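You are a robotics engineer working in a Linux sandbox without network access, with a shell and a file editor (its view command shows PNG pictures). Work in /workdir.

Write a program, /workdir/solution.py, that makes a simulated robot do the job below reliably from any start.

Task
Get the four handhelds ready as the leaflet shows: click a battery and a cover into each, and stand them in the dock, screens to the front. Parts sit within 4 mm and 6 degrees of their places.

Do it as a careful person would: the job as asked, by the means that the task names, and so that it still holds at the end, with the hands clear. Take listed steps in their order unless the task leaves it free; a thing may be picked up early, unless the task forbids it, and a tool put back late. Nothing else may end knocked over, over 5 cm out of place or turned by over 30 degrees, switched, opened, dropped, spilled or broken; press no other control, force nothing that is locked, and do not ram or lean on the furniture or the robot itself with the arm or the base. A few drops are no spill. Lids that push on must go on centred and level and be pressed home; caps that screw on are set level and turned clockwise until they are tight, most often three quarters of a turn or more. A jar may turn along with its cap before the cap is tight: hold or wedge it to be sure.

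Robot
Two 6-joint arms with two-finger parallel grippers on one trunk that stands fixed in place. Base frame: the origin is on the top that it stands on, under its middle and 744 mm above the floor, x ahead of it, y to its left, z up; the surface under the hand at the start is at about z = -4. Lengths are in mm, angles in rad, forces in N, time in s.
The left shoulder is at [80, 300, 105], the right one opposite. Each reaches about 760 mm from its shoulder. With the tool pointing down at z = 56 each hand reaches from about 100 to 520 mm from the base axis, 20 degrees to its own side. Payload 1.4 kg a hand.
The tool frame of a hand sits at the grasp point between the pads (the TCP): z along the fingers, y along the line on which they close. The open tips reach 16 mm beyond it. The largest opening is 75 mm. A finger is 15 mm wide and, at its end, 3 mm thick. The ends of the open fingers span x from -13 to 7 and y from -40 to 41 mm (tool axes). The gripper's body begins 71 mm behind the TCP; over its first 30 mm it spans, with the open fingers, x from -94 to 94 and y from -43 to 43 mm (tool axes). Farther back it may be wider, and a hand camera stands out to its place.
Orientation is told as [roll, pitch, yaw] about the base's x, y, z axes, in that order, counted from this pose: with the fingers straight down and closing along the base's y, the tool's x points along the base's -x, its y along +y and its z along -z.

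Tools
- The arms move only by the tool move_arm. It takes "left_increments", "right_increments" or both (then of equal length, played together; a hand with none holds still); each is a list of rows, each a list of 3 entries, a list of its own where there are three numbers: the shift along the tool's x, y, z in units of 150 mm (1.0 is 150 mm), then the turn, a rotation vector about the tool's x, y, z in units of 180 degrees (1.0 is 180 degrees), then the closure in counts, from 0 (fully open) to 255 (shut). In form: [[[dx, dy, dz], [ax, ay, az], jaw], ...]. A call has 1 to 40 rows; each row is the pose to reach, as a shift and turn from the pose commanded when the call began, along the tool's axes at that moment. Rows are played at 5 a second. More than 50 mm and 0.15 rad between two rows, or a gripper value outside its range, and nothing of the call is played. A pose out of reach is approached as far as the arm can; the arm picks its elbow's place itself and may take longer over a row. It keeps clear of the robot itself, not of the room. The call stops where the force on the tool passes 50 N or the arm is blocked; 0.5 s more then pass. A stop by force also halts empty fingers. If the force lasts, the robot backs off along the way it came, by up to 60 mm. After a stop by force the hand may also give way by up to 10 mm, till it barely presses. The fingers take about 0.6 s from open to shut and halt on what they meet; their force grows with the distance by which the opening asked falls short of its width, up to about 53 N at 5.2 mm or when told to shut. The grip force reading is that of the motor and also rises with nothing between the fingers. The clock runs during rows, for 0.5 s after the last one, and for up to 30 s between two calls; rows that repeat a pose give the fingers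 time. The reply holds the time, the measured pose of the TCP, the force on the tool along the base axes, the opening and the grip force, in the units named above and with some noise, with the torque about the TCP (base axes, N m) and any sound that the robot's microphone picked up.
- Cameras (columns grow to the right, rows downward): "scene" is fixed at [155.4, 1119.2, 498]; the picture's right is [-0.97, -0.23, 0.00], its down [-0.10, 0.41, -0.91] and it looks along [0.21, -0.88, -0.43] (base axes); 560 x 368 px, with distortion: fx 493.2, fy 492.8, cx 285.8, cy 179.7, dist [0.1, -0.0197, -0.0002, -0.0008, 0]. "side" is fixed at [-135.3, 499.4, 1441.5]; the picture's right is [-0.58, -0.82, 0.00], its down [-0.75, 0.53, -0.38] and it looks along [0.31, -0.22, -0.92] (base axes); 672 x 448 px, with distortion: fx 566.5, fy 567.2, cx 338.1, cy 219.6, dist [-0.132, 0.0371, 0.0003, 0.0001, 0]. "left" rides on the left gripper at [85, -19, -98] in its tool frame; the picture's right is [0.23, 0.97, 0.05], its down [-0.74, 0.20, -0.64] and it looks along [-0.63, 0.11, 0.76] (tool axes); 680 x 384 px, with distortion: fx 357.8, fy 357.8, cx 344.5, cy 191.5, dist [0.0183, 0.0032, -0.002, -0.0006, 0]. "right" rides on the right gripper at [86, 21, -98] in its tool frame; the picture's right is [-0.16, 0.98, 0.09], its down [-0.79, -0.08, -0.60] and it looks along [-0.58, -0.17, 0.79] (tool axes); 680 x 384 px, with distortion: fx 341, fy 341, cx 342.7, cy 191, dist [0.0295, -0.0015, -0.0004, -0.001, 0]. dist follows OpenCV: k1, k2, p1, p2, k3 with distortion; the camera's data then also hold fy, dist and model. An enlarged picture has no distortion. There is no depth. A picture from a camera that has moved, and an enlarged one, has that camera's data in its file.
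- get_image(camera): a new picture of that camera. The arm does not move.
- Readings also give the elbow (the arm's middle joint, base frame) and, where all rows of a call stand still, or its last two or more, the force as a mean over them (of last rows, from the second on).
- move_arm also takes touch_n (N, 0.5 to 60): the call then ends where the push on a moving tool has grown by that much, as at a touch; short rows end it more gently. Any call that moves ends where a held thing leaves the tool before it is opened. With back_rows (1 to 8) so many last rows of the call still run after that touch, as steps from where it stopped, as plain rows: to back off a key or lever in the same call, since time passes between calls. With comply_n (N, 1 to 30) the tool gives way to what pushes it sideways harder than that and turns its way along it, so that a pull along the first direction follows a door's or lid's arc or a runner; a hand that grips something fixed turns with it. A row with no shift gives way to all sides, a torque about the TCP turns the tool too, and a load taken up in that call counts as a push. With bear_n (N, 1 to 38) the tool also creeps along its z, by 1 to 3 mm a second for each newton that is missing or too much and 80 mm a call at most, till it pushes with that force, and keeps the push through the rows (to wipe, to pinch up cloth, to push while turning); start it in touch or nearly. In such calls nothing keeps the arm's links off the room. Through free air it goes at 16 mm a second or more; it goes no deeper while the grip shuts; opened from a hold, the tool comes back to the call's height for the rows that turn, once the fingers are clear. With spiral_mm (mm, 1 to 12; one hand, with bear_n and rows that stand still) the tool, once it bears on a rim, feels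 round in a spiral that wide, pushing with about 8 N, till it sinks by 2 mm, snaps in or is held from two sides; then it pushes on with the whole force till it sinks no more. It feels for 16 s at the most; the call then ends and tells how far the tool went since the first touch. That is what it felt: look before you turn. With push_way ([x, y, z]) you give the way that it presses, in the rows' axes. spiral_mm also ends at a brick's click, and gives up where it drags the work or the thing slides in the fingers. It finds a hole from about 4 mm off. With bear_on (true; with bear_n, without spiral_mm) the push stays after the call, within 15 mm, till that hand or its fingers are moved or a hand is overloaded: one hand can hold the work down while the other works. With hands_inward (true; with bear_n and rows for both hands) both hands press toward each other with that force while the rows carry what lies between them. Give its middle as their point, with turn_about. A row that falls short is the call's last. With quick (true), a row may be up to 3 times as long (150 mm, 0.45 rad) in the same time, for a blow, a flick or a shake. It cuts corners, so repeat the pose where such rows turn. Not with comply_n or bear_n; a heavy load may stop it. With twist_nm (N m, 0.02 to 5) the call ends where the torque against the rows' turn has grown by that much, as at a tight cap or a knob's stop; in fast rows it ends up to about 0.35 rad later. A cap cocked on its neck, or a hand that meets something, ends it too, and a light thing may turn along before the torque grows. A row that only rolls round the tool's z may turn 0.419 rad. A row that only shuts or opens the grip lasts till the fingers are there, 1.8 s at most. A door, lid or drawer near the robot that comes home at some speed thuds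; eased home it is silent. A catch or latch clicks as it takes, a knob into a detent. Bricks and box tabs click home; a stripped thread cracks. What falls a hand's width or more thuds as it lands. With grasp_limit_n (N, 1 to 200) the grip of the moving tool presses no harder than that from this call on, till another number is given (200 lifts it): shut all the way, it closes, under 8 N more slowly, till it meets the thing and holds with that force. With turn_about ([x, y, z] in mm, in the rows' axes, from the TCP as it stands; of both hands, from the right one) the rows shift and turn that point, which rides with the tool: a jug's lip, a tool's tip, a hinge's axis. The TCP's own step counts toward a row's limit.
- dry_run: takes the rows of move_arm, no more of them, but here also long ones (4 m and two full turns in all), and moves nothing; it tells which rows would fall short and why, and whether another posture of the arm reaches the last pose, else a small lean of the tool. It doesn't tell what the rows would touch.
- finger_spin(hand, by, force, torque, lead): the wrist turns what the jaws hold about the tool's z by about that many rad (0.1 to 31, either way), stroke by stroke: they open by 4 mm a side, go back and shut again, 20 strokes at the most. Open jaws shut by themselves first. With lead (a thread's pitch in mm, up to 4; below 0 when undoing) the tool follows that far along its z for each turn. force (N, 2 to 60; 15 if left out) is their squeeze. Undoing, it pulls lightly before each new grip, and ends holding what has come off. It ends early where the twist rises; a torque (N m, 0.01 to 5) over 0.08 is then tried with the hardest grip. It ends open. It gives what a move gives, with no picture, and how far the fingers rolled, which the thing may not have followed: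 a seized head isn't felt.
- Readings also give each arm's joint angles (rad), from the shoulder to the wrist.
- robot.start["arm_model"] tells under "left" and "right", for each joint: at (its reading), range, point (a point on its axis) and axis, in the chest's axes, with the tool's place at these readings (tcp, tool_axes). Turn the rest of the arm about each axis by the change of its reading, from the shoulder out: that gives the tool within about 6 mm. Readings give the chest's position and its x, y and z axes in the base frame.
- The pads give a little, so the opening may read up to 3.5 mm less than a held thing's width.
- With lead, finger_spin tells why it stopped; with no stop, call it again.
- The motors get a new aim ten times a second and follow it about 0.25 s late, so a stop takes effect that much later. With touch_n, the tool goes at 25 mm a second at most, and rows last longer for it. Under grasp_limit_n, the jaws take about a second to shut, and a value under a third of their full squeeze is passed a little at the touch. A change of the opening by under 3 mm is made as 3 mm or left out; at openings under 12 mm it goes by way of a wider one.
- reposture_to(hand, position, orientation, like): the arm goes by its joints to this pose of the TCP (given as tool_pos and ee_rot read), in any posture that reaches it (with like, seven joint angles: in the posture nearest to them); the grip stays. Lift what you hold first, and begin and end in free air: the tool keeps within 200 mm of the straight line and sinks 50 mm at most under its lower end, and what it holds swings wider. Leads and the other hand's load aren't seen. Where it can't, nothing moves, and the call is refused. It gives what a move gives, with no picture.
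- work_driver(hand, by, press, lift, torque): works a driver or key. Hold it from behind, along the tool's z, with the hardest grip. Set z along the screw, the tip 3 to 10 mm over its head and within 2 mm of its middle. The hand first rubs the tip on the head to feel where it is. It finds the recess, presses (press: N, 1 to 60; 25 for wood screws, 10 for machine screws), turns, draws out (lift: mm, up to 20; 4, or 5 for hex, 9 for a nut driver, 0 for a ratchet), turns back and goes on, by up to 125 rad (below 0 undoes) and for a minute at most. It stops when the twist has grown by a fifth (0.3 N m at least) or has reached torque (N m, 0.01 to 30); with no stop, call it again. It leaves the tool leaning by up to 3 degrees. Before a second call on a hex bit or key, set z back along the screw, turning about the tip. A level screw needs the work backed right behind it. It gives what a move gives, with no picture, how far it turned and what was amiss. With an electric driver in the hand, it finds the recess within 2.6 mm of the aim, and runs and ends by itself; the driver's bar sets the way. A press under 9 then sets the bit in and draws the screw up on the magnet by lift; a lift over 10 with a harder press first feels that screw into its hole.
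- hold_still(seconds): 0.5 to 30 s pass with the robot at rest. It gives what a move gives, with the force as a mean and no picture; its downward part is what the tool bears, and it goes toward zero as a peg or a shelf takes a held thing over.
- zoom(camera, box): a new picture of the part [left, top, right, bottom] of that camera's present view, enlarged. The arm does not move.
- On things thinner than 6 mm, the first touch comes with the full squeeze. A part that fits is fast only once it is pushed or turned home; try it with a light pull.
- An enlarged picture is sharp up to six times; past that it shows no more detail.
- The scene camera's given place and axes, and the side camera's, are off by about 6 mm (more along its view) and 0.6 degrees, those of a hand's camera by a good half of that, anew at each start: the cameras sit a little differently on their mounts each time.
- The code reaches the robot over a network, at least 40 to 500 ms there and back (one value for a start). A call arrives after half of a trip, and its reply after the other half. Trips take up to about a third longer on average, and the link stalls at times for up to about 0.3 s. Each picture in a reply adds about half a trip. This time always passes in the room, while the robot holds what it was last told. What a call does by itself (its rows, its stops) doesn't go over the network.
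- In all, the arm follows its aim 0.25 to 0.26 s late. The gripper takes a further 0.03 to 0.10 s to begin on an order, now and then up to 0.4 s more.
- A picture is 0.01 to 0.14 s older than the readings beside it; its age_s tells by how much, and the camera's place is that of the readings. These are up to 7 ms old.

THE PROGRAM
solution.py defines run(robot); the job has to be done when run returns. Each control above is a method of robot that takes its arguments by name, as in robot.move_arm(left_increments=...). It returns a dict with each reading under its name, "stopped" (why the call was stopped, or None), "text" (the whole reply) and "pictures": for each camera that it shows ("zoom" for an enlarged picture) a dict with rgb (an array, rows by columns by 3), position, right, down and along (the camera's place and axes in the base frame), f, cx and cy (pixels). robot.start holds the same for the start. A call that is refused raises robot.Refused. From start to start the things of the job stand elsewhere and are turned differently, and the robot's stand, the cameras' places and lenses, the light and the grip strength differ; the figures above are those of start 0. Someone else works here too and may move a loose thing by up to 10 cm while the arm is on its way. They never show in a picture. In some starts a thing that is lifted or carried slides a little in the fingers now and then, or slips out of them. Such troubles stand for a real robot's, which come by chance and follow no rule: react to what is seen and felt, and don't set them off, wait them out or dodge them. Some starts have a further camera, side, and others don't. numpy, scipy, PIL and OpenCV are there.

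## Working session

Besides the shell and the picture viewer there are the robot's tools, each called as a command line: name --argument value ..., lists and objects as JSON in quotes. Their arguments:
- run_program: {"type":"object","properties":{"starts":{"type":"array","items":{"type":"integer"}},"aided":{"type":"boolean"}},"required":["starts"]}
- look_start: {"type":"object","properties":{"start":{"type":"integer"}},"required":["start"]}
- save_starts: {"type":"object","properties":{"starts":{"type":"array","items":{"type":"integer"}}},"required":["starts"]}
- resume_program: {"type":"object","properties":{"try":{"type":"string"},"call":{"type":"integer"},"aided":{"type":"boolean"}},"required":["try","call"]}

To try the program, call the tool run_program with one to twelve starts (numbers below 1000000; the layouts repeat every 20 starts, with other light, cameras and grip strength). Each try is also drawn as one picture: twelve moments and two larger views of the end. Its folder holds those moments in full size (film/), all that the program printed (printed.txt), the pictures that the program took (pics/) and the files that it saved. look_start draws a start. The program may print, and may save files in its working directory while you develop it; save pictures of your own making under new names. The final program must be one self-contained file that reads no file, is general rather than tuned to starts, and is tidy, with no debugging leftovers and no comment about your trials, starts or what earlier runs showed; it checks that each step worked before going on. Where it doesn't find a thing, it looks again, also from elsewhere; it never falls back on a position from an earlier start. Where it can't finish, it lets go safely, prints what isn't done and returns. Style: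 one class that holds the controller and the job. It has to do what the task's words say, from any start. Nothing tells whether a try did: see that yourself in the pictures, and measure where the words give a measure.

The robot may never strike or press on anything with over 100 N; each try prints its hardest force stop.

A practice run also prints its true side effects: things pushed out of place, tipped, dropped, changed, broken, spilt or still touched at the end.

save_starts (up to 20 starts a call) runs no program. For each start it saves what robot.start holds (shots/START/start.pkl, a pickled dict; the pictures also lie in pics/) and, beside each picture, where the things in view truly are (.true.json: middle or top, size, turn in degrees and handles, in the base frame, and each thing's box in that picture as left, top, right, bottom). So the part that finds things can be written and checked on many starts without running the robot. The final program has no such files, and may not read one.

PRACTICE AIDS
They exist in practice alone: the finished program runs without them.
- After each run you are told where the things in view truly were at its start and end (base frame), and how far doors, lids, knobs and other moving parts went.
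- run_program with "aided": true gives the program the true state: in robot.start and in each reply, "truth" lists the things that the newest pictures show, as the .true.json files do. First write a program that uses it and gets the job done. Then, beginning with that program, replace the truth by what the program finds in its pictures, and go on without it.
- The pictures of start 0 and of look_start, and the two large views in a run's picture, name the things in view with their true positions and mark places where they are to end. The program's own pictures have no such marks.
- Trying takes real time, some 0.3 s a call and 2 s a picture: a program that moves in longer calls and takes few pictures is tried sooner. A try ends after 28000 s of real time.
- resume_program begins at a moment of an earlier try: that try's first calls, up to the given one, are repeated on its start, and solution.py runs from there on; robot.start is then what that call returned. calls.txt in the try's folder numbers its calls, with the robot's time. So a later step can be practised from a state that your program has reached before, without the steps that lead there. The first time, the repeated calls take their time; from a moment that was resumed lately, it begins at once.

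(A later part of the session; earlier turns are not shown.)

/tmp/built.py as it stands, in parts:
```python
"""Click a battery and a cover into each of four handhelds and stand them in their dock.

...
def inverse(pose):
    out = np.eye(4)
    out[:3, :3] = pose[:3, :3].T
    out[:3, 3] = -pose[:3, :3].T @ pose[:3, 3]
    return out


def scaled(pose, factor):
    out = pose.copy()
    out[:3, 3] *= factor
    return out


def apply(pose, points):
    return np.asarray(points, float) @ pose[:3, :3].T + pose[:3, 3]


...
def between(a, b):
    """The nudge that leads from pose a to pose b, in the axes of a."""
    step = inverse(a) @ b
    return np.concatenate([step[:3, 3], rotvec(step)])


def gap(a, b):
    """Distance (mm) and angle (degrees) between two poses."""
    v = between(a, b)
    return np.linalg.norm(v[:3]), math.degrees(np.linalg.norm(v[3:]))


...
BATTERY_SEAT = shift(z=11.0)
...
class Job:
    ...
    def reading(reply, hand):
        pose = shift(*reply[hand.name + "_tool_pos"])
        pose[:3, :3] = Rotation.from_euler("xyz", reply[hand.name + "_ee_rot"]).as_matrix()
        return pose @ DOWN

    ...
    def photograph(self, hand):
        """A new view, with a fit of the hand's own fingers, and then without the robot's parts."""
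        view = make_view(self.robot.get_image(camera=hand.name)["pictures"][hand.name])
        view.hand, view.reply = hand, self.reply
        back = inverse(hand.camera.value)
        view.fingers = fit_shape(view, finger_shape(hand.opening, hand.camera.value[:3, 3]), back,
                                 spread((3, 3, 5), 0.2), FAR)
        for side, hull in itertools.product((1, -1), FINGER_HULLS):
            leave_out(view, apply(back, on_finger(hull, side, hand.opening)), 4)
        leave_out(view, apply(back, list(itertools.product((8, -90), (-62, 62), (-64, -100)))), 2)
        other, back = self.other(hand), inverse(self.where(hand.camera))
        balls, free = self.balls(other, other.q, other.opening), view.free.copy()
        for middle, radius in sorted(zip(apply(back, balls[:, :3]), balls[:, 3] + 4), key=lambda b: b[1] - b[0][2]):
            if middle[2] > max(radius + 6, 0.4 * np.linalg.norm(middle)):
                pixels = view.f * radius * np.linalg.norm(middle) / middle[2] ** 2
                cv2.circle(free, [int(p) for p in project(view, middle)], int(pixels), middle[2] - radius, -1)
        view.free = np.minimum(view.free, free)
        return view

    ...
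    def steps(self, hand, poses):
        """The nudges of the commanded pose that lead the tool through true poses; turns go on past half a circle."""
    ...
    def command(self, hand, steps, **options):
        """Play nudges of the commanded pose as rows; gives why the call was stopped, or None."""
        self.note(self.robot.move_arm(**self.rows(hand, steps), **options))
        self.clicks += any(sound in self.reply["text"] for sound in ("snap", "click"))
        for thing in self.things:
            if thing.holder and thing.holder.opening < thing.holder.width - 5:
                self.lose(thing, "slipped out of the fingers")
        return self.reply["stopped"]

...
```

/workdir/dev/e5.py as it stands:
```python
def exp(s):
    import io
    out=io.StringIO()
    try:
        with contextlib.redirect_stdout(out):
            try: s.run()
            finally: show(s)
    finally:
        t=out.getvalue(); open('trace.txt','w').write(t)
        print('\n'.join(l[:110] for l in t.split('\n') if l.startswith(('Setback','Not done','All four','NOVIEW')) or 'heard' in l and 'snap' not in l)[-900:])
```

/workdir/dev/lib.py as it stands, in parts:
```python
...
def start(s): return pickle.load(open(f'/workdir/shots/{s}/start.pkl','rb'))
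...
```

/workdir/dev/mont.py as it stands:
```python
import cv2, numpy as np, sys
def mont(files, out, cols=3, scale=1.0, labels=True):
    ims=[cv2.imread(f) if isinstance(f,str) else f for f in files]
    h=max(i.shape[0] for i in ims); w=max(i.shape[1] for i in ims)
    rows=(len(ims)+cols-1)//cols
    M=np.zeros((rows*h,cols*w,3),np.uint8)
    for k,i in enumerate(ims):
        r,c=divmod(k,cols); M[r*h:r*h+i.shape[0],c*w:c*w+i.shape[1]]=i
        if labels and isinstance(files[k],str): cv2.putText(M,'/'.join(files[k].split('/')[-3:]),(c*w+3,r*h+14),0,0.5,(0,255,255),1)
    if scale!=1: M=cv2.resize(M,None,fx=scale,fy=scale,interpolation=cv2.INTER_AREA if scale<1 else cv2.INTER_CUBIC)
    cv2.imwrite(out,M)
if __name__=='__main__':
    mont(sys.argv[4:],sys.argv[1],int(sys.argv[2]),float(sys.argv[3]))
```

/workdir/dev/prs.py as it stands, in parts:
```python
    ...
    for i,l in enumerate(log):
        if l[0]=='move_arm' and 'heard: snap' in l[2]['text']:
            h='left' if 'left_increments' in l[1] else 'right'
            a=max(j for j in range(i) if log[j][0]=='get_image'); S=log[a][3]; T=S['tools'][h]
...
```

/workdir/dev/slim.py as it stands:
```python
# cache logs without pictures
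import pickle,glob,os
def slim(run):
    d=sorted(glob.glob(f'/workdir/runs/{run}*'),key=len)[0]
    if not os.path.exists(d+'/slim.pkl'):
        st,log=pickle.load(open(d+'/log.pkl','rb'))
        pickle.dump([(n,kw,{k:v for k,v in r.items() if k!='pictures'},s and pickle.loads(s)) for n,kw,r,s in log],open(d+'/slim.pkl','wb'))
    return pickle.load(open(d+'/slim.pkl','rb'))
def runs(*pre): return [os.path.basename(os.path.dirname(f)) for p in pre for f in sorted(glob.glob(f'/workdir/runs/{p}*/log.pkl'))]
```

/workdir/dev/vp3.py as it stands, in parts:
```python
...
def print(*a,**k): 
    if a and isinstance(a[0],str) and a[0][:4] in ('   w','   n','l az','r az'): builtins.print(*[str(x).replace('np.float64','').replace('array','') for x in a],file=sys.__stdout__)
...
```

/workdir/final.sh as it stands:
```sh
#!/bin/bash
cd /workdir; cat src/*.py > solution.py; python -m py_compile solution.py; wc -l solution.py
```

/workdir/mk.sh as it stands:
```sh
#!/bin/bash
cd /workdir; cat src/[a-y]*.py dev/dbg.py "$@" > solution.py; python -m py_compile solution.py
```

```bash
cd /workdir/dev; export OMP_NUM_THREADS=1 OPENBLAS_NUM_THREADS=1; cat > prs2.py <<'E'
from lib import *
from slim import *
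np.set_printoptions(precision=1)
for run in sys.argv[1:]:
    log=slim(run)
    for i,l in enumerate(log):
        if l[0]=='move_arm' and 'heard: snap' in l[2]['text']:
            h='left' if 'left_increments' in l[1] else 'right'
            a=max(j for j in range(i) if log[j][0]=='get_image'); S=log[a][3]; T=S['tools'][h]
            ps=[t for t in S['things'] if t[0]=='battery' and gap(t[1],T)[0]<70]
            if not ps: continue
            P=min(ps,key=lambda t:gap(t[1],T)[0])[1]; Hs=min((t[1] for t in S['things'] if t[0].startswith('hand')),key=lambda H:gap(H,P)[0])
            seat=Hs@scaled(BATTERY_SEAT,S['scale'])
            ms=[x[2] for x in log[a-1:i+1] if x[0]=='move_arm']; F=np.array([m[h+'_force'] for m in ms])
            H=SimpleNamespace(name=h); R=[Job.reading(m,H) for m in ms]; C=T@inverse(R[0])
            b=min(j for j in range(i,len(log)) if log[j][0]=='get_image')
            tr=[min((t for t in log[j][2]['truth'] if t['name']=='handheld'),key=lambda t:np.linalg.norm(t['centre']-P[:3,3])) for j in (a,b)]
            print(run[-2:],i+1,h[0],'rest',between(seat,P)*[1,1,1,57,57,57],'moved',P[:3,:3].T@np.subtract(tr[1]['centre'],tr[0]['centre']))
            print('      ',' '.join('%.0fN(%.1f %.1f %.1f)'%(f[2],*apply(inverse(seat)@C@r,(4,0,16.5))-(0,0,7)) for f,r in zip(F,R) if f[2]>2.5))
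E
python prs2.py 029_start82 029_start83 025_start68 029_start86
```

```text
82 88 l rest [ 0.  -0.   7.8 -0.2 -0.1  0.3] moved [-1.  1.  0.]
       10N(0.7 1.3 4.0) 17N(1.6 1.0 1.8) 23N(0.1 -0.2 -0.1) 26N(-0.5 -0.9 -2.3) 38N(-1.2 -1.2 -3.4) 33N(-3.3 -1.0 -6.6)
82 124 r rest [ 0.   0.6  5.9  0.  -0.3  0.5] moved [-1.   0.2 -0. ]
       10N(-0.2 -0.5 4.6) 14N(-0.5 -1.0 3.1) 20N(-0.7 -0.8 1.5) 21N(-1.2 -1.2 -1.6)
82 160 l rest [ 0.1  0.1  8.1 -0.  -0.5 -0.6] moved [-0.9  1.1 -0. ]
       5N(-0.1 -0.5 5.8) 12N(-0.4 -0.3 3.9) 16N(-0.5 -0.2 1.9) 25N(0.2 1.1 0.6) 24N(0.5 2.7 -3.6)
82 200 r rest [ 0.  -0.2  7.9 -0.  -0.2  0.4] moved [ 2.2  0.5 -0. ]
       5N(-0.3 0.6 5.4) 12N(-0.4 0.6 3.2) 19N(-0.6 0.6 1.5) 24N(0.6 -0.2 0.0) 27N(1.6 -1.4 -2.3) 30N(2.1 -1.7 -3.9) 32N(2.4 -1.6 -4.3) 16N(3.2 1.3 -1.7)
83 85 l rest [ 0.   0.1  6.8  0.1 -0.2  0.2] moved [-0.1  1.  -0. ]
       4N(-0.0 0.9 3.3) 4N(-0.8 2.5 -0.7)
83 122 l rest [ 0.2  0.3  8.1  0.  -0.   0.2] moved [ 1.2 -0.8  0. ]
       8N(-1.4 0.2 4.6) 12N(-1.8 0.5 2.6) 22N(-1.4 0.5 1.4) 27N(-0.2 2.4 -1.0) 28N(0.1 2.5 -2.5) 32N(0.3 3.0 -3.1) 34N(0.5 3.0 -3.4) 31N(3.0 3.4 -6.7)
83 153 l rest [ 0.1 -0.4  4.9  2.6  3.5  0.2] moved [-1.  -0.2 -0.1]
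       7N(1.0 -0.7 2.7) 17N(-0.1 -0.4 1.7) 18N(-1.0 -0.2 -0.8)
83 189 r rest [ 0.   0.1  7.9  0.  -0.4 -0.1] moved [0. 1. 0.]
       7N(0.7 0.6 5.1) 11N(0.5 -0.1 3.1) 18N(0.7 0.3 2.0) 17N(0.7 2.3 -1.3)
68 86 l rest [ 0.1  0.   7.9 -0.1 -0.2 -0.2] moved [-0. -1. -0.]
       3N(1.1 -0.3 4.8) 6N(1.8 -0.6 2.6) 13N(1.4 -0.9 1.0) 18N(1.3 -1.6 -0.0) 18N(1.2 -3.2 -3.5)
68 127 l rest [-0.  -0.2  7.7  0.1 -0.2  0.2] moved [ 2.4 -1.5  0. ]
       4N(-1.3 0.8 5.3) 9N(-1.8 0.9 2.8) 18N(-1.7 1.2 1.5) 25N(-1.0 1.9 0.4) 27N(0.4 3.2 -1.3) 28N(0.7 3.8 -3.7) 32N(1.0 3.9 -4.1) 34N(1.4 3.9 -4.4) 31N(3.8 3.7 -7.3)
68 158 l rest [ 0.1 -0.1  7.8 -0.  -0.3 -0.3] moved [0. 0. 0.]
       5N(-2.1 -1.2 4.7) 8N(-1.6 -1.1 2.5) 11N(-1.5 -2.3 -1.3)
68 188 l rest [-0.   0.6  6.4 -0.  -0.2  0. ] moved [0. 0. 0.]
       6N(-0.8 1.1 3.2) 10N(-1.1 1.6 -0.8)
86 90 r rest [ 0.2 -0.3  8.5 -0.  -0.3 -0.2] moved [-0.1 -1.  -0. ]
       3N(-0.3 -0.4 7.2) 8N(-0.3 -0.0 5.5) 15N(-0.2 0.1 3.6) 23N(0.2 -0.8 2.3) 29N(1.7 -2.4 -0.2) 25N(1.4 -3.4 -2.4)
86 129 l rest [-0.2  0.5  6.  -0.  -0.1  0. ] moved [0. 0. 0.]
       9N(0.9 1.9 5.1) 18N(0.5 2.3 3.2) 20N(0.9 3.1 -0.6)
86 162 l rest [-0.   0.4  5.9 -0.  -0.4 -0.1] moved [-1. -0. -0.]
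       10N(0.4 1.0 3.7) 13N(0.6 1.2 1.3) 18N(0.9 2.3 -1.1)
86 196 l rest [ 0.1  0.3  5.7 -0.1 -0.1  0.1] moved [0. 0. 0.]
       6N(2.0 0.7 5.4) 17N(1.7 0.7 3.1) 21N(1.8 1.9 -0.5)
```

```bash
cd /workdir; for f in runs/0{1,2}[0-9]_*/trace.txt runs/01[0-9]_*/printed.txt runs/02[0-2]_*/printed.txt; do case $f in runs/02[678]*) continue;; esac; [ -f $f ] && awk -v f=$f '/^#[0-9]+ t/{h=$3" "$4" "$5} /left the tool/{match($0,/z [0-9.]+/); print substr(f,6,11), substr(h,1,24), substr($0,RSTART,RLENGTH)}' $f; done | head -30; cat > dev/e9.py <<'E'
# some presses are cut short before the click
_c2=Job.command; RNG=[]; CUT=[False]
_p2=Job.press
def press(s,*a):
    if not RNG: RNG.append(np.random.default_rng(int(s.robot.start['pictures']['left']['rgb'].astype(int).sum())))
    CUT[0]=RNG[0].random()<.4
    try: return _p2(s,*a)
    finally: CUT[0]=False
Job.press=press
def command(s,h,steps,**k):
    if CUT[0] and isinstance(steps,np.ndarray) and len(steps)==2 and steps.any():
        r=_c2(s,h,steps/2,**k)
        return r or h.force[2]>4
    return _c2(s,h,steps,**k)
Job.command=command
E
./mk.sh dev/e9.py dev/e5.py
```

```text
023_start45 HAND_OVER coveH[309, 29, z 126.5
025_start56 PICK L coveH[274, z 70.2
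029_start86 HAND_OVER coveH[215, 200 z 85.9
029_start89 PICK L coveH[279, z 70.7
029_start91 PICK R coveH[312, z 73.9
014_start3/ PICK L batt[236, z 64.1
```

run_program --starts '[80,82,87,92,93,94]' --aided true

```text
start 80: the program ran to its end; ended at 1003 s after 739 calls; force stops 0; side effects: none; picture: runs/030_start80/film.png
truly, at the start (base frame, mm): charging dock middle [443.0, 43.0, 26.0], turned -95.0 degrees; handheld middle [278.0, 182.0, 11.0], turned 84.0 degrees; handheld middle [276.0, 92.0, 11.0], turned 85.0 degrees; handheld middle [268.0, -6.0, 11.0], turned -100.0 degrees; handheld middle [263.0, -76.0, 11.0], turned 82.0 degrees; battery middle [258.0, 391.0, 7.0], turned 77.0 degrees; battery cover middle [220.0, -215.0, 5.0], turned -12.0 degrees; battery middle [256.0, 322.0, 7.0], turned 117.0 degrees; battery cover middle [209.0, -297.0, 5.0], turned 93.0 degrees; battery middle [340.0, 391.0, 7.0], turned -99.0 degrees; battery cover middle [322.0, -212.0, 5.0], turned 169.0 degrees; battery middle [365.0, 321.0, 7.0], turned -134.0 degrees; battery cover middle [302.0, -300.0, 5.0], turned 8.0 degrees; battery tray middle [309.0, 359.0, 1.0], turned -94.0 degrees; cover tray middle [258.0, -249.0, 1.0], turned -97.0 degrees; folded orange t-shirt middle [521.0, -509.0, 56.0], turned -95.0 degrees
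truly, at the end (base frame, mm): charging dock middle [443.0, 43.0, 26.0], turned -95.0 degrees; handheld middle [451.0, 1.0, 94.0], turned 85.0 degrees; handheld middle [458.0, 83.0, 94.0], turned 85.0 degrees; handheld middle [465.0, 166.0, 94.0], turned 85.0 degrees; handheld middle [444.0, -82.0, 94.0], turned 85.0 degrees; battery middle [469.0, 82.0, 92.0], turned 85.0 degrees; battery cover middle [460.0, -84.0, 91.0], turned -95.0 degrees; battery middle [462.0, 0.0, 92.0], turned 85.0 degrees; battery cover middle [474.0, 81.0, 91.0], turned -95.0 degrees; battery middle [476.0, 165.0, 92.0], turned 85.0 degrees; battery cover middle [467.0, 0.0, 91.0], turned -95.0 degrees; battery middle [455.0, -83.0, 92.0], turned 85.0 degrees; battery cover middle [481.0, 164.0, 91.0], turned -95.0 degrees; cover tray middle [256.0, -250.0, 1.0], turned -97.0 degrees; battery tray middle [309.0, 359.0, 1.0], turned -94.0 degrees; teal t-shirt middle [239.0, -502.0, 36.0], its own corners (two of the hem, then the upper outer ends) [[230.0, -467.0, 2.0], [214.0, -489.0, 2.0], [250.0, -577.0, 1.0], [181.0, -397.0, 1.0]], the middle of its top edge [273.0, -451.0, 3.0], 19% lying open
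Setback: a battery didn't click in.
Setback: a battery is wedged in its seat.
Setback: a battery didn't click in.
Setback: a battery is wedged in its seat.
Setback: a battery is no longer at its place.
Setback: a battery didn't click in.
Setback: a battery is wedged in its seat.
Setback: the last moves have led nowhere.
Setback: a battery didn't click in.
Setback: a battery didn't click in.
Setback: a battery didn't click in.
Setback: a cover didn't click in.
Setback: a cover didn't click in.
All four handhelds stand in the dock.

start 82: the program ran to its end; ended at 1136 s after 997 calls; force stops 0; side effects: none; picture: runs/030_start82/film.png
truly, at the start (base frame, mm): charging dock middle [500.0, 92.0, 24.0], turned -71.0 degrees; handheld middle [280.0, 185.0, 8.0], turned -90.0 degrees; handheld middle [285.0, 86.0, 8.0], turned 98.0 degrees; handheld middle [296.0, 0.0, 8.0], turned 104.0 degrees; handheld middle [302.0, -76.0, 8.0], turned -77.0 degrees; battery middle [234.0, 383.0, 5.0], turned 10.0 degrees; battery cover middle [321.0, -192.0, 3.0], turned -175.0 degrees; battery middle [238.0, 320.0, 5.0], turned 93.0 degrees; battery cover middle [309.0, -273.0, 3.0], turned -97.0 degrees; battery middle [307.0, 418.0, 5.0], turned -22.0 degrees; battery cover middle [405.0, -191.0, 3.0], turned -66.0 degrees; battery middle [332.0, 355.0, 5.0], turned 110.0 degrees; battery cover middle [407.0, -281.0, 3.0], turned 98.0 degrees; cover tray middle [354.0, -234.0, -1.0], turned -88.0 degrees; battery tray middle [267.0, 374.0, -1.0], turned -73.0 degrees; teal t-shirt middle [376.0, -490.0, 34.0], its own corners (two of the hem, then the upper outer ends) [[360.0, -457.0, 0.0], [349.0, -482.0, 0.0], [401.0, -561.0, -1.0], [299.0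, -398.0, -1.0]], the middle of its top edge [399.0, -434.0, 1.0], 19% lying open
truly, at the end (base frame, mm): charging dock middle [500.0, 92.0, 24.0], turned -71.0 degrees; handheld middle [550.0, -19.0, 90.0], turned 109.0 degrees; handheld middle [524.0, 57.0, 90.0], turned 109.0 degrees; handheld middle [498.0, 134.0, 90.0], turned 109.0 degrees; handheld middle [472.0, 210.0, 90.0], turned 109.0 degrees; battery middle [508.0, 137.0, 88.0], turned 109.0 degrees; battery cover middle [487.0, 215.0, 86.0], turned -71.0 degrees; battery middle [482.0, 214.0, 88.0], turned 109.0 degrees; battery cover middle [513.0, 139.0, 86.0], turned -71.0 degrees; battery middle [560.0, -16.0, 88.0], turned 109.0 degrees; battery cover middle [539.0, 62.0, 86.0], turned -71.0 degrees; battery middle [534.0, 60.0, 88.0], turned 109.0 degrees; battery cover middle [565.0, -14.0, 86.0], turned 109.0 degrees; battery tray middle [266.0, 373.0, -1.0], turned -72.0 degrees; cover tray middle [354.0, -234.0, -1.0], turned -88.0 degrees; teal t-shirt middle [376.0, -490.0, 34.0], its own corners (two of the hem, then the upper outer ends) [[360.0, -457.0, 0.0], [349.0, -482.0, 0.0], [401.0, -561.0, -1.0], [299.0, -398.0, -1.0]], the middle of its top edge [399.0, -434.0, 1.0], 19% lying open
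Setback: a battery didn't click in.
Setback: a battery didn't click in.
Setback: a battery didn't click in.
Setback: the last moves have led nowhere.
Setback: a battery didn't click in.
Setback: a battery didn't click in.
Setback: a battery is wedged in its seat.
Setback: a battery didn't click in.
Setback: a battery is wedged in its seat.
Setback: the last moves have led nowhere.
Setback: a battery is wedged in its seat.
Setback: a cover didn't click in.
Setback: a cover didn't click in.
Setback: a cover didn't click in.
Setback: the last moves have led nowhere.
Setback: a cover didn't click in.
Setback: a cover didn't click in.
Setback: the left arm has no free way.
All four handhelds stand in the dock.

start 87: the program ran to its end; ended at 718 s after 597 calls; force stops 0; side effects: none; picture: runs/030_start87/film.png
truly, at the start (base frame, mm): charging dock middle [453.0, -46.0, 19.0], turned -93.0 degrees; handheld middle [259.0, 91.0, 5.0], turned 84.0 degrees; handheld middle [249.0, 4.0, 5.0], turned 85.0 degrees; handheld middle [237.0, -70.0, 5.0], turned 78.0 degrees; handheld middle [236.0, -154.0, 5.0], turned 90.0 degrees; battery middle [241.0, 314.0, 1.0], turned 90.0 degrees; battery cover middle [236.0, -320.0, 0.0], turned 94.0 degrees; battery middle [225.0, 228.0, 1.0], turned 88.0 degrees; battery cover middle [234.0, -396.0, 0.0], turned 35.0 degrees; battery middle [327.0, 303.0, 1.0], turned 31.0 degrees; battery cover middle [323.0, -314.0, 0.0], turned 86.0 degrees; battery middle [304.0, 222.0, 1.0], turned -1.0 degrees; battery cover middle [320.0, -404.0, 0.0], turned -97.0 degrees; battery tray middle [272.0, 266.0, -4.0], turned -91.0 degrees; cover tray middle [278.0, -352.0, -4.0], turned -90.0 degrees;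 leaflet middle [578.0, 381.0, 127.0], turned -91.0 degrees
truly, at the end (base frame, mm): charging dock middle [453.0, -46.0, 19.0], turned -93.0 degrees; handheld middle [466.0, -7.0, 84.0], turned 87.0 degrees; handheld middle [457.0, -164.0, 84.0], turned 87.0 degrees; handheld middle [471.0, 72.0, 84.0], turned 87.0 degrees; handheld middle [462.0, -86.0, 84.0], turned 87.0 degrees; battery middle [476.0, -8.0, 82.0], turned 87.0 degrees; battery cover middle [481.0, -8.0, 81.0], turned -93.0 degrees; battery middle [467.0, -165.0, 82.0], turned 87.0 degrees; battery cover middle [486.0, 71.0, 81.0], turned 87.0 degrees; battery middle [472.0, -86.0, 82.0], turned 88.0 degrees; battery cover middle [477.0, -87.0, 81.0], turned 87.0 degrees; battery middle [481.0, 71.0, 82.0], turned 87.0 degrees; battery cover middle [472.0, -165.0, 81.0], turned -93.0 degrees; cover tray middle [278.0, -352.0, -4.0], turned -90.0 degrees; battery tray middle [272.0, 266.0, -4.0], turned -91.0 degrees; green plug middle [148.0, 537.0, -4.0], turned -65.0 degrees
Setback: a battery didn't click in.
Setback: a battery is wedged in its seat.
Setback: a battery didn't click in.
Setback: a handheld with cover slipped out of the fingers.
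All four handhelds stand in the dock.

start 92: the program ran to its end; ended at 840 s after 644 calls; force stops 0; side effects: none; picture: runs/030_start92/film.png
truly, at the start (base frame, mm): charging dock middle [459.0, 13.0, 26.0], turned -105.0 degrees; handheld middle [242.0, 168.0, 12.0], turned 78.0 degrees; handheld middle [242.0, 72.0, 12.0], turned 70.0 degrees; handheld middle [242.0, -22.0, 12.0], turned -87.0 degrees; handheld middle [241.0, -117.0, 12.0], turned 96.0 degrees; battery middle [249.0, 391.0, 10.0], turned -124.0 degrees; battery cover middle [223.0, -241.0, 7.0], turned -176.0 degrees; battery middle [264.0, 298.0, 7.0], turned -86.0 degrees; battery cover middle [230.0, -315.0, 7.0], turned 83.0 degrees; battery middle [345.0, 375.0, 7.0], turned -96.0 degrees; battery cover middle [325.0, -235.0, 7.0], turned 149.0 degrees; battery middle [324.0, 305.0, 7.0], turned 6.0 degrees; battery cover middle [313.0, -325.0, 7.0], turned 72.0 degrees; battery tray middle [298.0, 336.0, 2.0], turned -97.0 degrees; cover tray middle [270.0, -277.0, 3.0], turned -96.0 degrees; leaflet middle [555.0, 458.0, 131.0], turned -102.0 degrees
truly, at the end (base frame, mm): charging dock middle [459.0, 13.0, 26.0], turned -105.0 degrees; handheld middle [459.0, -28.0, 92.0], turned 75.0 degrees; handheld middle [438.0, -105.0, 92.0], turned 75.0 degrees; handheld middle [501.0, 126.0, 92.0], turned 75.0 degrees; handheld middle [480.0, 49.0, 92.0], turned 75.0 degrees; battery middle [448.0, -108.0, 90.0], turned 75.0 degrees; battery cover middle [495.0, 45.0, 88.0], turned 75.0 degrees; battery middle [490.0, 46.0, 90.0], turned 75.0 degrees; battery cover middle [453.0, -109.0, 88.0], turned -105.0 degrees; battery middle [511.0,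 123.0, 90.0], turned 75.0 degrees; battery cover middle [474.0, -32.0, 88.0], turned -105.0 degrees; battery middle [469.0, -31.0, 90.0], turned 75.0 degrees; battery cover middle [516.0, 122.0, 88.0], turned -105.0 degrees; battery tray middle [298.0, 336.0, 2.0], turned -97.0 degrees; cover tray middle [270.0, -276.0, 3.0], turned -96.0 degrees; teal t-shirt middle [253.0, -533.0, 37.0], its own corners (two of the hem, then the upper outer ends) [[243.0, -498.0, 3.0], [228.0, -520.0, 3.0], [266.0, -607.0, 2.0], [193.0, -429.0, 2.0]], the middle of its top edge [285.0, -481.0, 4.0], 19% lying open
Setback: a battery didn't click in.
Setback: a battery didn't click in.
Setback: a battery didn't click in.
Setback: a battery is wedged in its seat.
Setback: a cover didn't click in.
All four handhelds stand in the dock.

start 93: the program ran to its end; ended at 753 s after 623 calls; force stops 0; side effects: none; picture: runs/030_start93/film.png
truly, at the start (base frame, mm): charging dock middle [424.0, 186.0, 26.0], turned -82.0 degrees; handheld middle [240.0, 294.0, 10.0], turned 98.0 degrees; handheld middle [252.0, 213.0, 10.0], turned 96.0 degrees; handheld middle [269.0, 133.0, 10.0], turned -82.0 degrees; handheld middle [274.0, 53.0, 10.0], turned 108.0 degrees; battery middle [188.0, 480.0, 6.0], turned -90.0 degrees; battery cover middle [260.0, -95.0, 5.0], turned 1.0 degrees; battery middle [210.0, 406.0, 6.0], turned -118.0 degrees; battery cover middle [276.0, -177.0, 5.0], turned 107.0 degrees; battery middle [256.0, 521.0, 6.0], turned 166.0 degrees; battery cover middle [351.0, -90.0, 5.0], turned -73.0 degrees; battery middle [283.0, 454.0, 6.0], turned -33.0 degrees; battery cover middle [354.0, -175.0, 5.0], turned 180.0 degrees; teal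 t-shirt middle [335.0, -401.0, 35.0], its own corners (two of the hem, then the upper outer ends) [[319.0, -368.0, 1.0], [308.0, -393.0, 1.0], [361.0, -471.0, 0.0], [256.0, -310.0, 0.0]], the middle of its top edge [357.0, -343.0, 2.0], 19% lying open; returns basket middle [329.0, -396.0, 17.0], turned -83.0 degrees; folded orange t-shirt middle [612.0, -348.0, 55.0], turned -83.0 degrees
truly, at the end (base frame, mm): charging dock middle [424.0, 186.0, 26.0], turned -82.0 degrees; handheld middle [442.0, 146.0, 94.0], turned 98.0 degrees; handheld middle [454.0, 64.0, 94.0], turned 98.0 degrees; handheld middle [430.0, 228.0, 94.0], turned 98.0 degrees; handheld middle [418.0, 311.0, 94.0], turned 98.0 degrees; battery middle [440.0, 230.0, 92.0], turned 98.0 degrees; battery cover middle [458.0, 149.0, 90.0], turned -82.0 degrees; battery middle [428.0, 312.0, 92.0], turned 98.0 degrees; battery cover middle [470.0, 66.0, 91.0], turned -82.0 degrees; battery middle [464.0, 65.0, 92.0], turned 98.0 degrees; battery cover middle [446.0, 231.0, 90.0], turned -82.0 degrees; battery middle [453.0, 148.0, 92.0], turned 98.0 degrees; battery cover middle [433.0, 313.0, 91.0], turned 98.0 degrees; teal t-shirt middle [335.0, -401.0, 35.0], its own corners (two of the hem, then the upper outer ends) [[319.0, -368.0, 1.0], [308.0, -393.0, 1.0], [361.0, -471.0, 0.0], [256.0, -310.0, 0.0]], the middle of its top edge [357.0, -343.0, 2.0], 19% lying open; battery tray middle [231.0, 466.0, 0.0], turned -67.0 degrees; returns basket middle [329.0, -396.0, 17.0], turned -83.0 degrees
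Setback: a battery didn't click in.
Setback: a battery is wedged in its seat.
Setback: a battery didn't click in.
Setback: a battery is wedged in its seat.
Setback: a battery is no longer at its place.
Setback: a battery didn't click in.
Setback: a battery is wedged in its seat.
Setback: a cover didn't click in.
All four handhelds stand in the dock.

start 94: the program ran to its end; ended at 786 s after 681 calls; force stops 0; side effects: none; picture: runs/030_start94/film.png
truly, at the start (base frame, mm): charging dock middle [451.0, 0.0, 30.0], turned -94.0 degrees; handheld middle [278.0, 131.0, 14.0], turned -103.0 degrees; handheld middle [276.0, 47.0, 14.0], turned 89.0 degrees; handheld middle [270.0, -28.0, 14.0], turned 92.0 degrees; handheld middle [273.0, -122.0, 14.0], turned 89.0 degrees; battery middle [234.0, 352.0, 10.0], turned 102.0 degrees; battery cover middle [261.0, -242.0, 9.0], turned 92.0 degrees; battery middle [271.0, 268.0, 10.0], turned 99.0 degrees; battery cover middle [249.0, -322.0, 9.0], turned -82.0 degrees; battery middle [324.0, 360.0, 10.0], turned 96.0 degrees; battery cover middle [361.0, -257.0, 9.0], turned -115.0 degrees; battery middle [338.0, 294.0, 10.0], turned 103.0 degrees; battery cover middle [339.0, -334.0, 9.0], turned 155.0 degrees; cover tray middle [299.0, -290.0, 5.0], turned -100.0 degrees; battery tray middle [292.0, 321.0, 4.0], turned -72.0 degrees; leaflet middle [590.0, 426.0, 136.0], turned -91.0 degrees
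truly, at the end (base frame, mm): charging dock middle [451.0, 0.0, 30.0], turned -94.0 degrees; handheld middle [455.0, -127.0, 99.0], turned 86.0 degrees; handheld middle [460.0, -43.0, 99.0], turned 86.0 degrees; handheld middle [471.0, 125.0, 99.0], turned 86.0 degrees; handheld middle [465.0, 40.0, 99.0], turned 86.0 degrees; battery middle [481.0, 124.0, 97.0], turned 86.0 degrees; battery cover middle [481.0, 39.0, 95.0], turned 87.0 degrees; battery middle [471.0, -43.0, 97.0], turned 86.0 degrees; battery cover middle [487.0, 123.0, 95.0], turned -94.0 degrees; battery middle [476.0, 40.0, 97.0], turned 86.0 degrees; battery cover middle [476.0, -44.0, 95.0], turned -94.0 degrees; battery middle [466.0, -127.0, 97.0], turned 87.0 degrees; battery cover middle [471.0, -128.0, 95.0], turned 86.0 degrees; battery tray middle [292.0, 321.0, 4.0], turned -72.0 degrees; cover tray middle [302.0, -294.0, 5.0], turned -100.0 degrees; teal t-shirt middle [277.0, -553.0, 39.0], its own corners (two of the hem, then the upper outer ends) [[266.0, -518.0, 5.0], [252.0, -541.0, 5.0], [293.0, -627.0, 4.0], [213.0, -452.0, 4.0]], the middle of its top edge [308.0, -500.0, 6.0], 19% lying open
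Setback: a cover didn't click in.
Setback: a cover didn't click in.
Setback: a cover didn't click in.
Setback: a cover didn't click in.
All four handhelds stand in the dock.
```

```bash
cd /workdir; cat src/a_geom.py src/b_arm.py src/c_shape.py src/z_run.py; ./final.sh; awk 'length>120{print FILENAME":"FNR": "length}' src/*.py; python -m pyflakes solution.py 2>&1 | head -3
```

```text
"""Click a battery and a cover into each of four handhelds and stand them in their dock.

The hand cameras fit edge models of the things to their pictures. One Kalman filter takes all
these fits, and so learns where the things are and how far each arm truly is from its readings.
"""
import contextlib
import itertools
import math
from types import SimpleNamespace

import cv2
import numpy as np
from scipy import fft, linalg, ndimage
from scipy.optimize import linear_sum_assignment
from scipy.spatial import ConvexHull
from scipy.spatial.distance import cdist
from scipy.spatial.transform import Rotation

EYE = np.eye(3)
DOWN = np.diag([-1.0, 1.0, -1.0, 1.0])  # the tool pointing down, closing along y


# ---------------------------------------------------------------- poses (4 x 4, mm)

def shift(x=0.0, y=0.0, z=0.0):
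    pose = np.eye(4)
    pose[:3, 3] = x, y, z
    return pose


def turn(x=0.0, y=0.0, z=0.0):
    """The turn by a rotation vector in degrees."""
    return nudge((0.0, 0.0, 0.0, math.radians(x), math.radians(y), math.radians(z)))


def nudge(v):
    """The pose of a shift (mm) and a rotation vector (rad)."""
    pose = np.eye(4)
    pose[:3, :3] = cv2.Rodrigues(np.array(v[3:6], float))[0]
    pose[:3, 3] = v[:3]
    return pose


def lying(x, y, z, yaw):
    return shift(x, y, z) @ turn(z=yaw)


def inverse(pose):
    out = np.eye(4)
    out[:3, :3] = pose[:3, :3].T
    out[:3, 3] = -pose[:3, :3].T @ pose[:3, 3]
    return out


def scaled(pose, factor):
    out = pose.copy()
    out[:3, 3] *= factor
    return out


def apply(pose, points):
    return np.asarray(points, float) @ pose[:3, :3].T + pose[:3, 3]


def rotvec(m):
    v = 0.5 * np.array([m[2, 1] - m[1, 2], m[0, 2] - m[2, 0], m[1, 0] - m[0, 1]])
    sine, cosine = math.sqrt(v @ v), 0.5 * (m[0, 0] + m[1, 1] + m[2, 2] - 1)
    if cosine < -0.9:
        return Rotation.from_matrix(m[:3, :3]).as_rotvec()
    return v if sine < 1e-9 else v * (math.atan2(sine, cosine) / sine)


def between(a, b):
    """The nudge that leads from pose a to pose b, in the axes of a."""
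    step = inverse(a) @ b
    return np.concatenate([step[:3, 3], rotvec(step)])


def gap(a, b):
    """Distance (mm) and angle (degrees) between two poses."""
    v = between(a, b)
    return np.linalg.norm(v[:3]), math.degrees(np.linalg.norm(v[3:]))


def heading(pose):
    return math.degrees(math.atan2(pose[1, 0], pose[0, 0]))


def lean(pose):
    return math.degrees(math.acos(np.clip(pose[2, 2], -1, 1)))


def sideways(pose):
    return abs(pose[2, 0]) > 0.75


def adjoint(pose):
    """The matrix that takes a nudge of a pose to the same motion about the outer frame."""
    out = np.kron(np.eye(2), pose[:3, :3])
    out[:3, 3:] = np.cross(pose[:3, 3], pose[:3, :3].T).T
    return out


def spread(mm, degrees):
    """Standard deviations for a nudge."""
    return np.concatenate([np.ones(3) * mm, np.ones(3) * np.radians(degrees)])


# ---------------------------------------------------------------- kinematics

JOINTS = [0, 1, 3, 4, 5, 6]  # the third reading belongs to no joint
SQUARE = np.array([0, 0, np.pi / 2, np.pi / 2, np.pi / 2, 0])  # upper arm up, tool down


def make_arm(model, chest):
    """An arm of a yaw joint, three parallel joints, a side tilt and a roll, told from its foot."""
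    points, axes = np.array(model["point"], float)[JOINTS] + chest, np.array(model["axis"], float)[JOINTS]
    foot = points[0] * (1, 1, 0)
    arm = SimpleNamespace(foot=shift(*foot), points=points - foot, axes=axes / np.linalg.norm(axes, axis=1)[:, None],
                          at=np.array(model["at"], float)[JOINTS], limits=np.array(model["range"], float)[JOINTS],
                          tool=shift(*(np.array(model["tcp"]) + chest - foot)))
    arm.tool[:3, :3] = Rotation.from_matrix(np.array(model["tool_axes"]).T).as_matrix()
    arm.tool, arm.points, arm.axes = chain(arm, SQUARE)
    arm.at, p = SQUARE, arm.points
    arm.sense = np.sign([arm.axes[0, 2], arm.axes[4, 0], arm.axes[5, 2]])
    arm.wrist = apply(inverse(arm.tool), [p[5, 0], p[5, 1], p[4, 2]])
    arm.shoulder = p[1, [0, 2]]
    arm.upper = p[2, 2] - p[1, 2]
    arm.fore = math.hypot(p[3, 0] - p[2, 0], p[3, 2] - p[2, 2])
    arm.crook = math.atan2(p[3, 2] - p[2, 2], p[3, 0] - p[2, 0])
    arm.neck = p[3, 2] - p[4, 2]
    return arm


def chain(arm, q):
    """The tool's pose, and a point and the direction of each joint's axis."""
    rot, pos = np.eye(3), np.zeros(3)
    points, axes = np.empty((6, 3)), np.empty((6, 3))
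    for i in range(6):
        points[i], axes[i] = rot @ arm.points[i] + pos, rot @ arm.axes[i]
        rot = rot @ cv2.Rodrigues(arm.axes[i] * (q[i] - arm.at[i]))[0]
        pos = points[i] - rot @ arm.points[i]
    pose = shift(*pos)
    pose[:3, :3] = rot
    return pose @ arm.tool, points, axes


def posture_of(arm, pose):
    """A pose as the wrist's bearing, radius and height, and the tool's pitch, tilt and roll."""
    x, y, height = apply(pose, arm.wrist)
    bearing = math.atan2(y, x)
    c, s = math.cos(bearing), math.sin(bearing)
    m = np.array([[c, s, 0], [-s, c, 0], [0, 0, 1]]) @ pose[:3, :3] @ DOWN[:3, :3]
    return np.array([bearing, math.hypot(x, y), height, math.atan2(m[0, 2], m[2, 2]),
                     -math.asin(max(-1.0, min(1.0, m[1, 2]))), math.atan2(m[1, 0], m[1, 1])])


def pose_of(arm, posture):
    bearing, _, _, pitch, tilt, roll = np.degrees(posture)
    return (turn(z=bearing) @ shift(posture[1], 0, posture[2]) @ turn(y=pitch) @ turn(x=tilt) @ turn(z=roll)
            @ DOWN @ shift(*-arm.wrist))


def joints_of(arm, pose):
    """The joint angles of a pose, limits aside; a pose that is too far away stretches the arm."""
    bearing, radius, height, pitch, tilt, roll = posture_of(arm, pose)
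    out = radius + arm.neck * math.sin(pitch) - arm.shoulder[0]
    up = height + arm.neck * math.cos(pitch) - arm.shoulder[1]
    cosine = (out ** 2 + up ** 2 - arm.upper ** 2 - arm.fore ** 2) / (2 * arm.upper * arm.fore)
    bend = math.acos(max(-1.0, min(1.0, cosine)))
    first = math.atan2(out, up) - math.atan2(arm.fore * math.sin(bend), arm.upper + arm.fore * math.cos(bend))
    second = bend + arm.crook
    return np.array([bearing * arm.sense[0], first, second, pitch + np.pi - first - second,
                     np.pi / 2 + tilt * arm.sense[1], roll * arm.sense[2]])


def slack(arm, q):
    """Degrees that the joint nearest to its end has left; below 0 out of reach."""
    return math.degrees(min((q - arm.limits[:, 0]).min(), (arm.limits[:, 1] - q).min(), q[2] - arm.crook - 0.25))


# ---------------------------------------------------------------- shapes

# Tints, as shares of red, green, blue and saturation: what grows towards the inside of an edge.
LIGHT = np.array([0.33, 0.34, 0.33, 0.0])
ORANGE = np.array([1.0, -0.4, -0.6, 0.0])
BLUE = np.array([-0.4, -0.6, 1.0, 0.0])
GOLD = np.array([0.5, 0.5, 0.0, 0.0])
GREEN = np.array([-0.5, 1.0, -0.2, 0.0])
SLATE = np.array([-0.15, -0.2, -0.2, -0.8])


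def rectangle(x0, x1, y0, y1):
    return [(x0, y0), (x1, y0), (x1, y1), (x0, y1)]


def disc(x, y, radius, corners=10):
    return [(x + radius * math.cos(a), y + radius * math.sin(a))
            for a in np.linspace(0, 2 * np.pi, corners, endpoint=False)]


def arrow(tail, neck, tip, shaft, barb):
    return [(-shaft, tail), (shaft, tail), (shaft, neck), (barb, neck), (0, tip), (-barb, neck), (-shaft, neck)]


def edge(a, b, face, flank, tint, rounding=0.0, weight=1.0, crease=0.0):
    """An edge between two faces. It counts by `weight` as an outline or as a printed line (no
    flank), and by `crease` where both faces show."""
    return np.r_[a, b, face, flank, tint, rounding, weight, crease]


def printed(frame, polygon, tint, weight=1.0, sides=None):
    """The edges of a polygon that is printed, anticlockwise, on the xy plane of a frame."""
    corners = apply(frame, [(x, y, 0) for x, y in polygon])
    return [edge(corners[i], corners[(i + 1) % len(corners)], frame[:3, 2], np.zeros(3), tint, weight=weight)
            for i in sides or range(len(corners))]


def box(frame, half, tint, rounding, top=1.0, upright=1.0, bottom=1.0, crease=0.0):
    """The edges of a box, with a weight for those at its top, sides and bottom."""
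    half, rot, edges = np.array(half, float), frame[:3, :3], []
    for along, first, second in ((0, 2, 1), (1, 2, 0), (2, 0, 1)):
        for s, t in itertools.product((1, -1), repeat=2):
            weight = upright if along == 2 else top if s > 0 else bottom
            middle, reach = (s * EYE[first] + t * EYE[second]) * half, EYE[along] * (half - rounding)
            edges.append(edge(apply(frame, middle - reach), apply(frame, middle + reach), s * rot[:, first],
                              t * rot[:, second], tint, rounding, weight, crease * (along != 2 and s > 0)))
    return [line for line in edges if line[-2:].any()]


def make_shape(step, edges, blocks=()):
    """Points along the edges of a thing, and the blocks (frame, half size) by which it hides things."""
    rows = []
    for line in edges:
        a, way = line[:3], line[3:6] - line[:3]
        length = np.linalg.norm(way)
        count = max(1, int(length / step))
        rows += [np.r_[a + way * (i + 0.8) / (count + 0.6), way / length, line[6:]] for i in range(count)]
    point, along, face, flank, tint, rest = np.split(np.array(rows), (3, 6, 9, 12, 16), axis=1)
    return SimpleNamespace(step=step, point=point, along=along, face=face, flank=flank, tint=tint,
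                           rounding=rest[:, 0], weight=rest[:, 1], crease=rest[:, 2],
                           blocks=[(frame, np.array(half, float)) for frame, half in blocks])


def facing(shape, eye):
    """The edge points that an eye sees: index, place, way to the inside and weight."""
    distance = np.linalg.norm(eye - shape.point, axis=1)
    ray = (eye - shape.point) / distance[:, None]
    on_face, on_flank = (shape.face * ray).sum(1), (shape.flank * ray).sum(1)
    flat = ~shape.flank.any(1)
    outline = ~flat & (on_face * on_flank < 0)
    weight = np.where(outline | flat & (on_face > 0.2), shape.weight,
                      shape.crease * (on_face > 0.1) * np.clip(1000 * on_flank / distance - 1, 0, 1))
    both = shape.face + shape.flank
    out = np.where(outline[:, None], np.cross(shape.along, ray), both)
    out *= (np.sign((out * both).sum(1)) / (np.linalg.norm(out, axis=1) + 1e-9))[:, None]
    inward = np.where(flat[:, None], np.cross(shape.face, shape.along),
                      np.where(outline[:, None], -out, -shape.flank))
    point = shape.point + shape.rounding[:, None] * (out - both)
    index = np.flatnonzero(weight > 0)
    index = index[~hidden(eye, point[index], shape.blocks, -0.7)]
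    return index, point[index], inward[index], weight[index]


def hidden(eye, points, blocks, margin):
    """Which points lie behind one of the blocks, grown by a margin."""
    out = np.zeros(len(points), bool)
    for frame, half in blocks:
        back = inverse(frame)
        start = apply(back, eye)
        ray = apply(back, points) - start + 1e-9
        a, b = (-half - margin - start) / ray, (half + margin - start) / ray
        enter, leave = np.minimum(a, b).max(1), np.maximum(a, b).min(1)
        out |= (enter < leave) & (enter < 1) & (leave > 0)
    return out


def make_pattern(tint, cell, yaws, layers):
    """How a face looks in one colour contrast, from polygons with their values: for each of several turns,
    grids of its area, its values and their squares."""
    half, grids = int(np.linalg.norm(layers[0][0], axis=1).max() / cell) + 1, {}
    for yaw in yaws:
        canvas = np.zeros((8 * half + 4, 8 * half + 4, 2), np.float32)
        for polygon, value in layers:
            corners = np.array(polygon) @ turn(z=yaw)[:2, :2].T * 4 / cell + 4 * half + 1.5
            cv2.fillPoly(canvas, [np.rint(corners).astype(np.int32)], (value, 1))
        ink, area = cv2.split(cv2.resize(canvas, None, fx=0.25, fy=0.25, interpolation=cv2.INTER_AREA))
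        grids[yaw] = np.array([area, ink, ink * ink])
    return SimpleNamespace(tint=tint, cell=cell, half=half, grids=grids)


def distances(points, frame, half):
    """How far points are from a box; below 0 inside it."""
    beyond = np.abs(apply(inverse(frame), points)) - half
    return np.linalg.norm(np.maximum(beyond, 0), axis=-1) + np.minimum(beyond.max(-1), 0)


def inside(point, boxes):
    return any(distances(point, frame, half) < 0 for frame, half in boxes)


def apart(a, b):
    """The least distance between two sets of balls."""
    return (cdist(a[:, :3], b[:, :3]) - a[:, 3:] - b[:, 3]).min()


def run(robot):
    Job(robot).run()
1733 solution.py
src/d_models.py:146: 122
src/e_view.py:148: 121
src/e_view.py:158: 134
src/j1_belief.py:8: 124
src/j1_belief.py:16: 144
src/j2_look.py:71: 122
src/j2_look.py:73: 124
src/j2_look.py:82: 126
src/j2_look.py:90: 122
src/j3_move.py:7: 122
src/j3_move.py:54: 121
src/j3_move.py:119: 121
src/j4_handle.py:213: 133
src/j4_handle.py:318: 121
python3.13: No module named pyflakes
```

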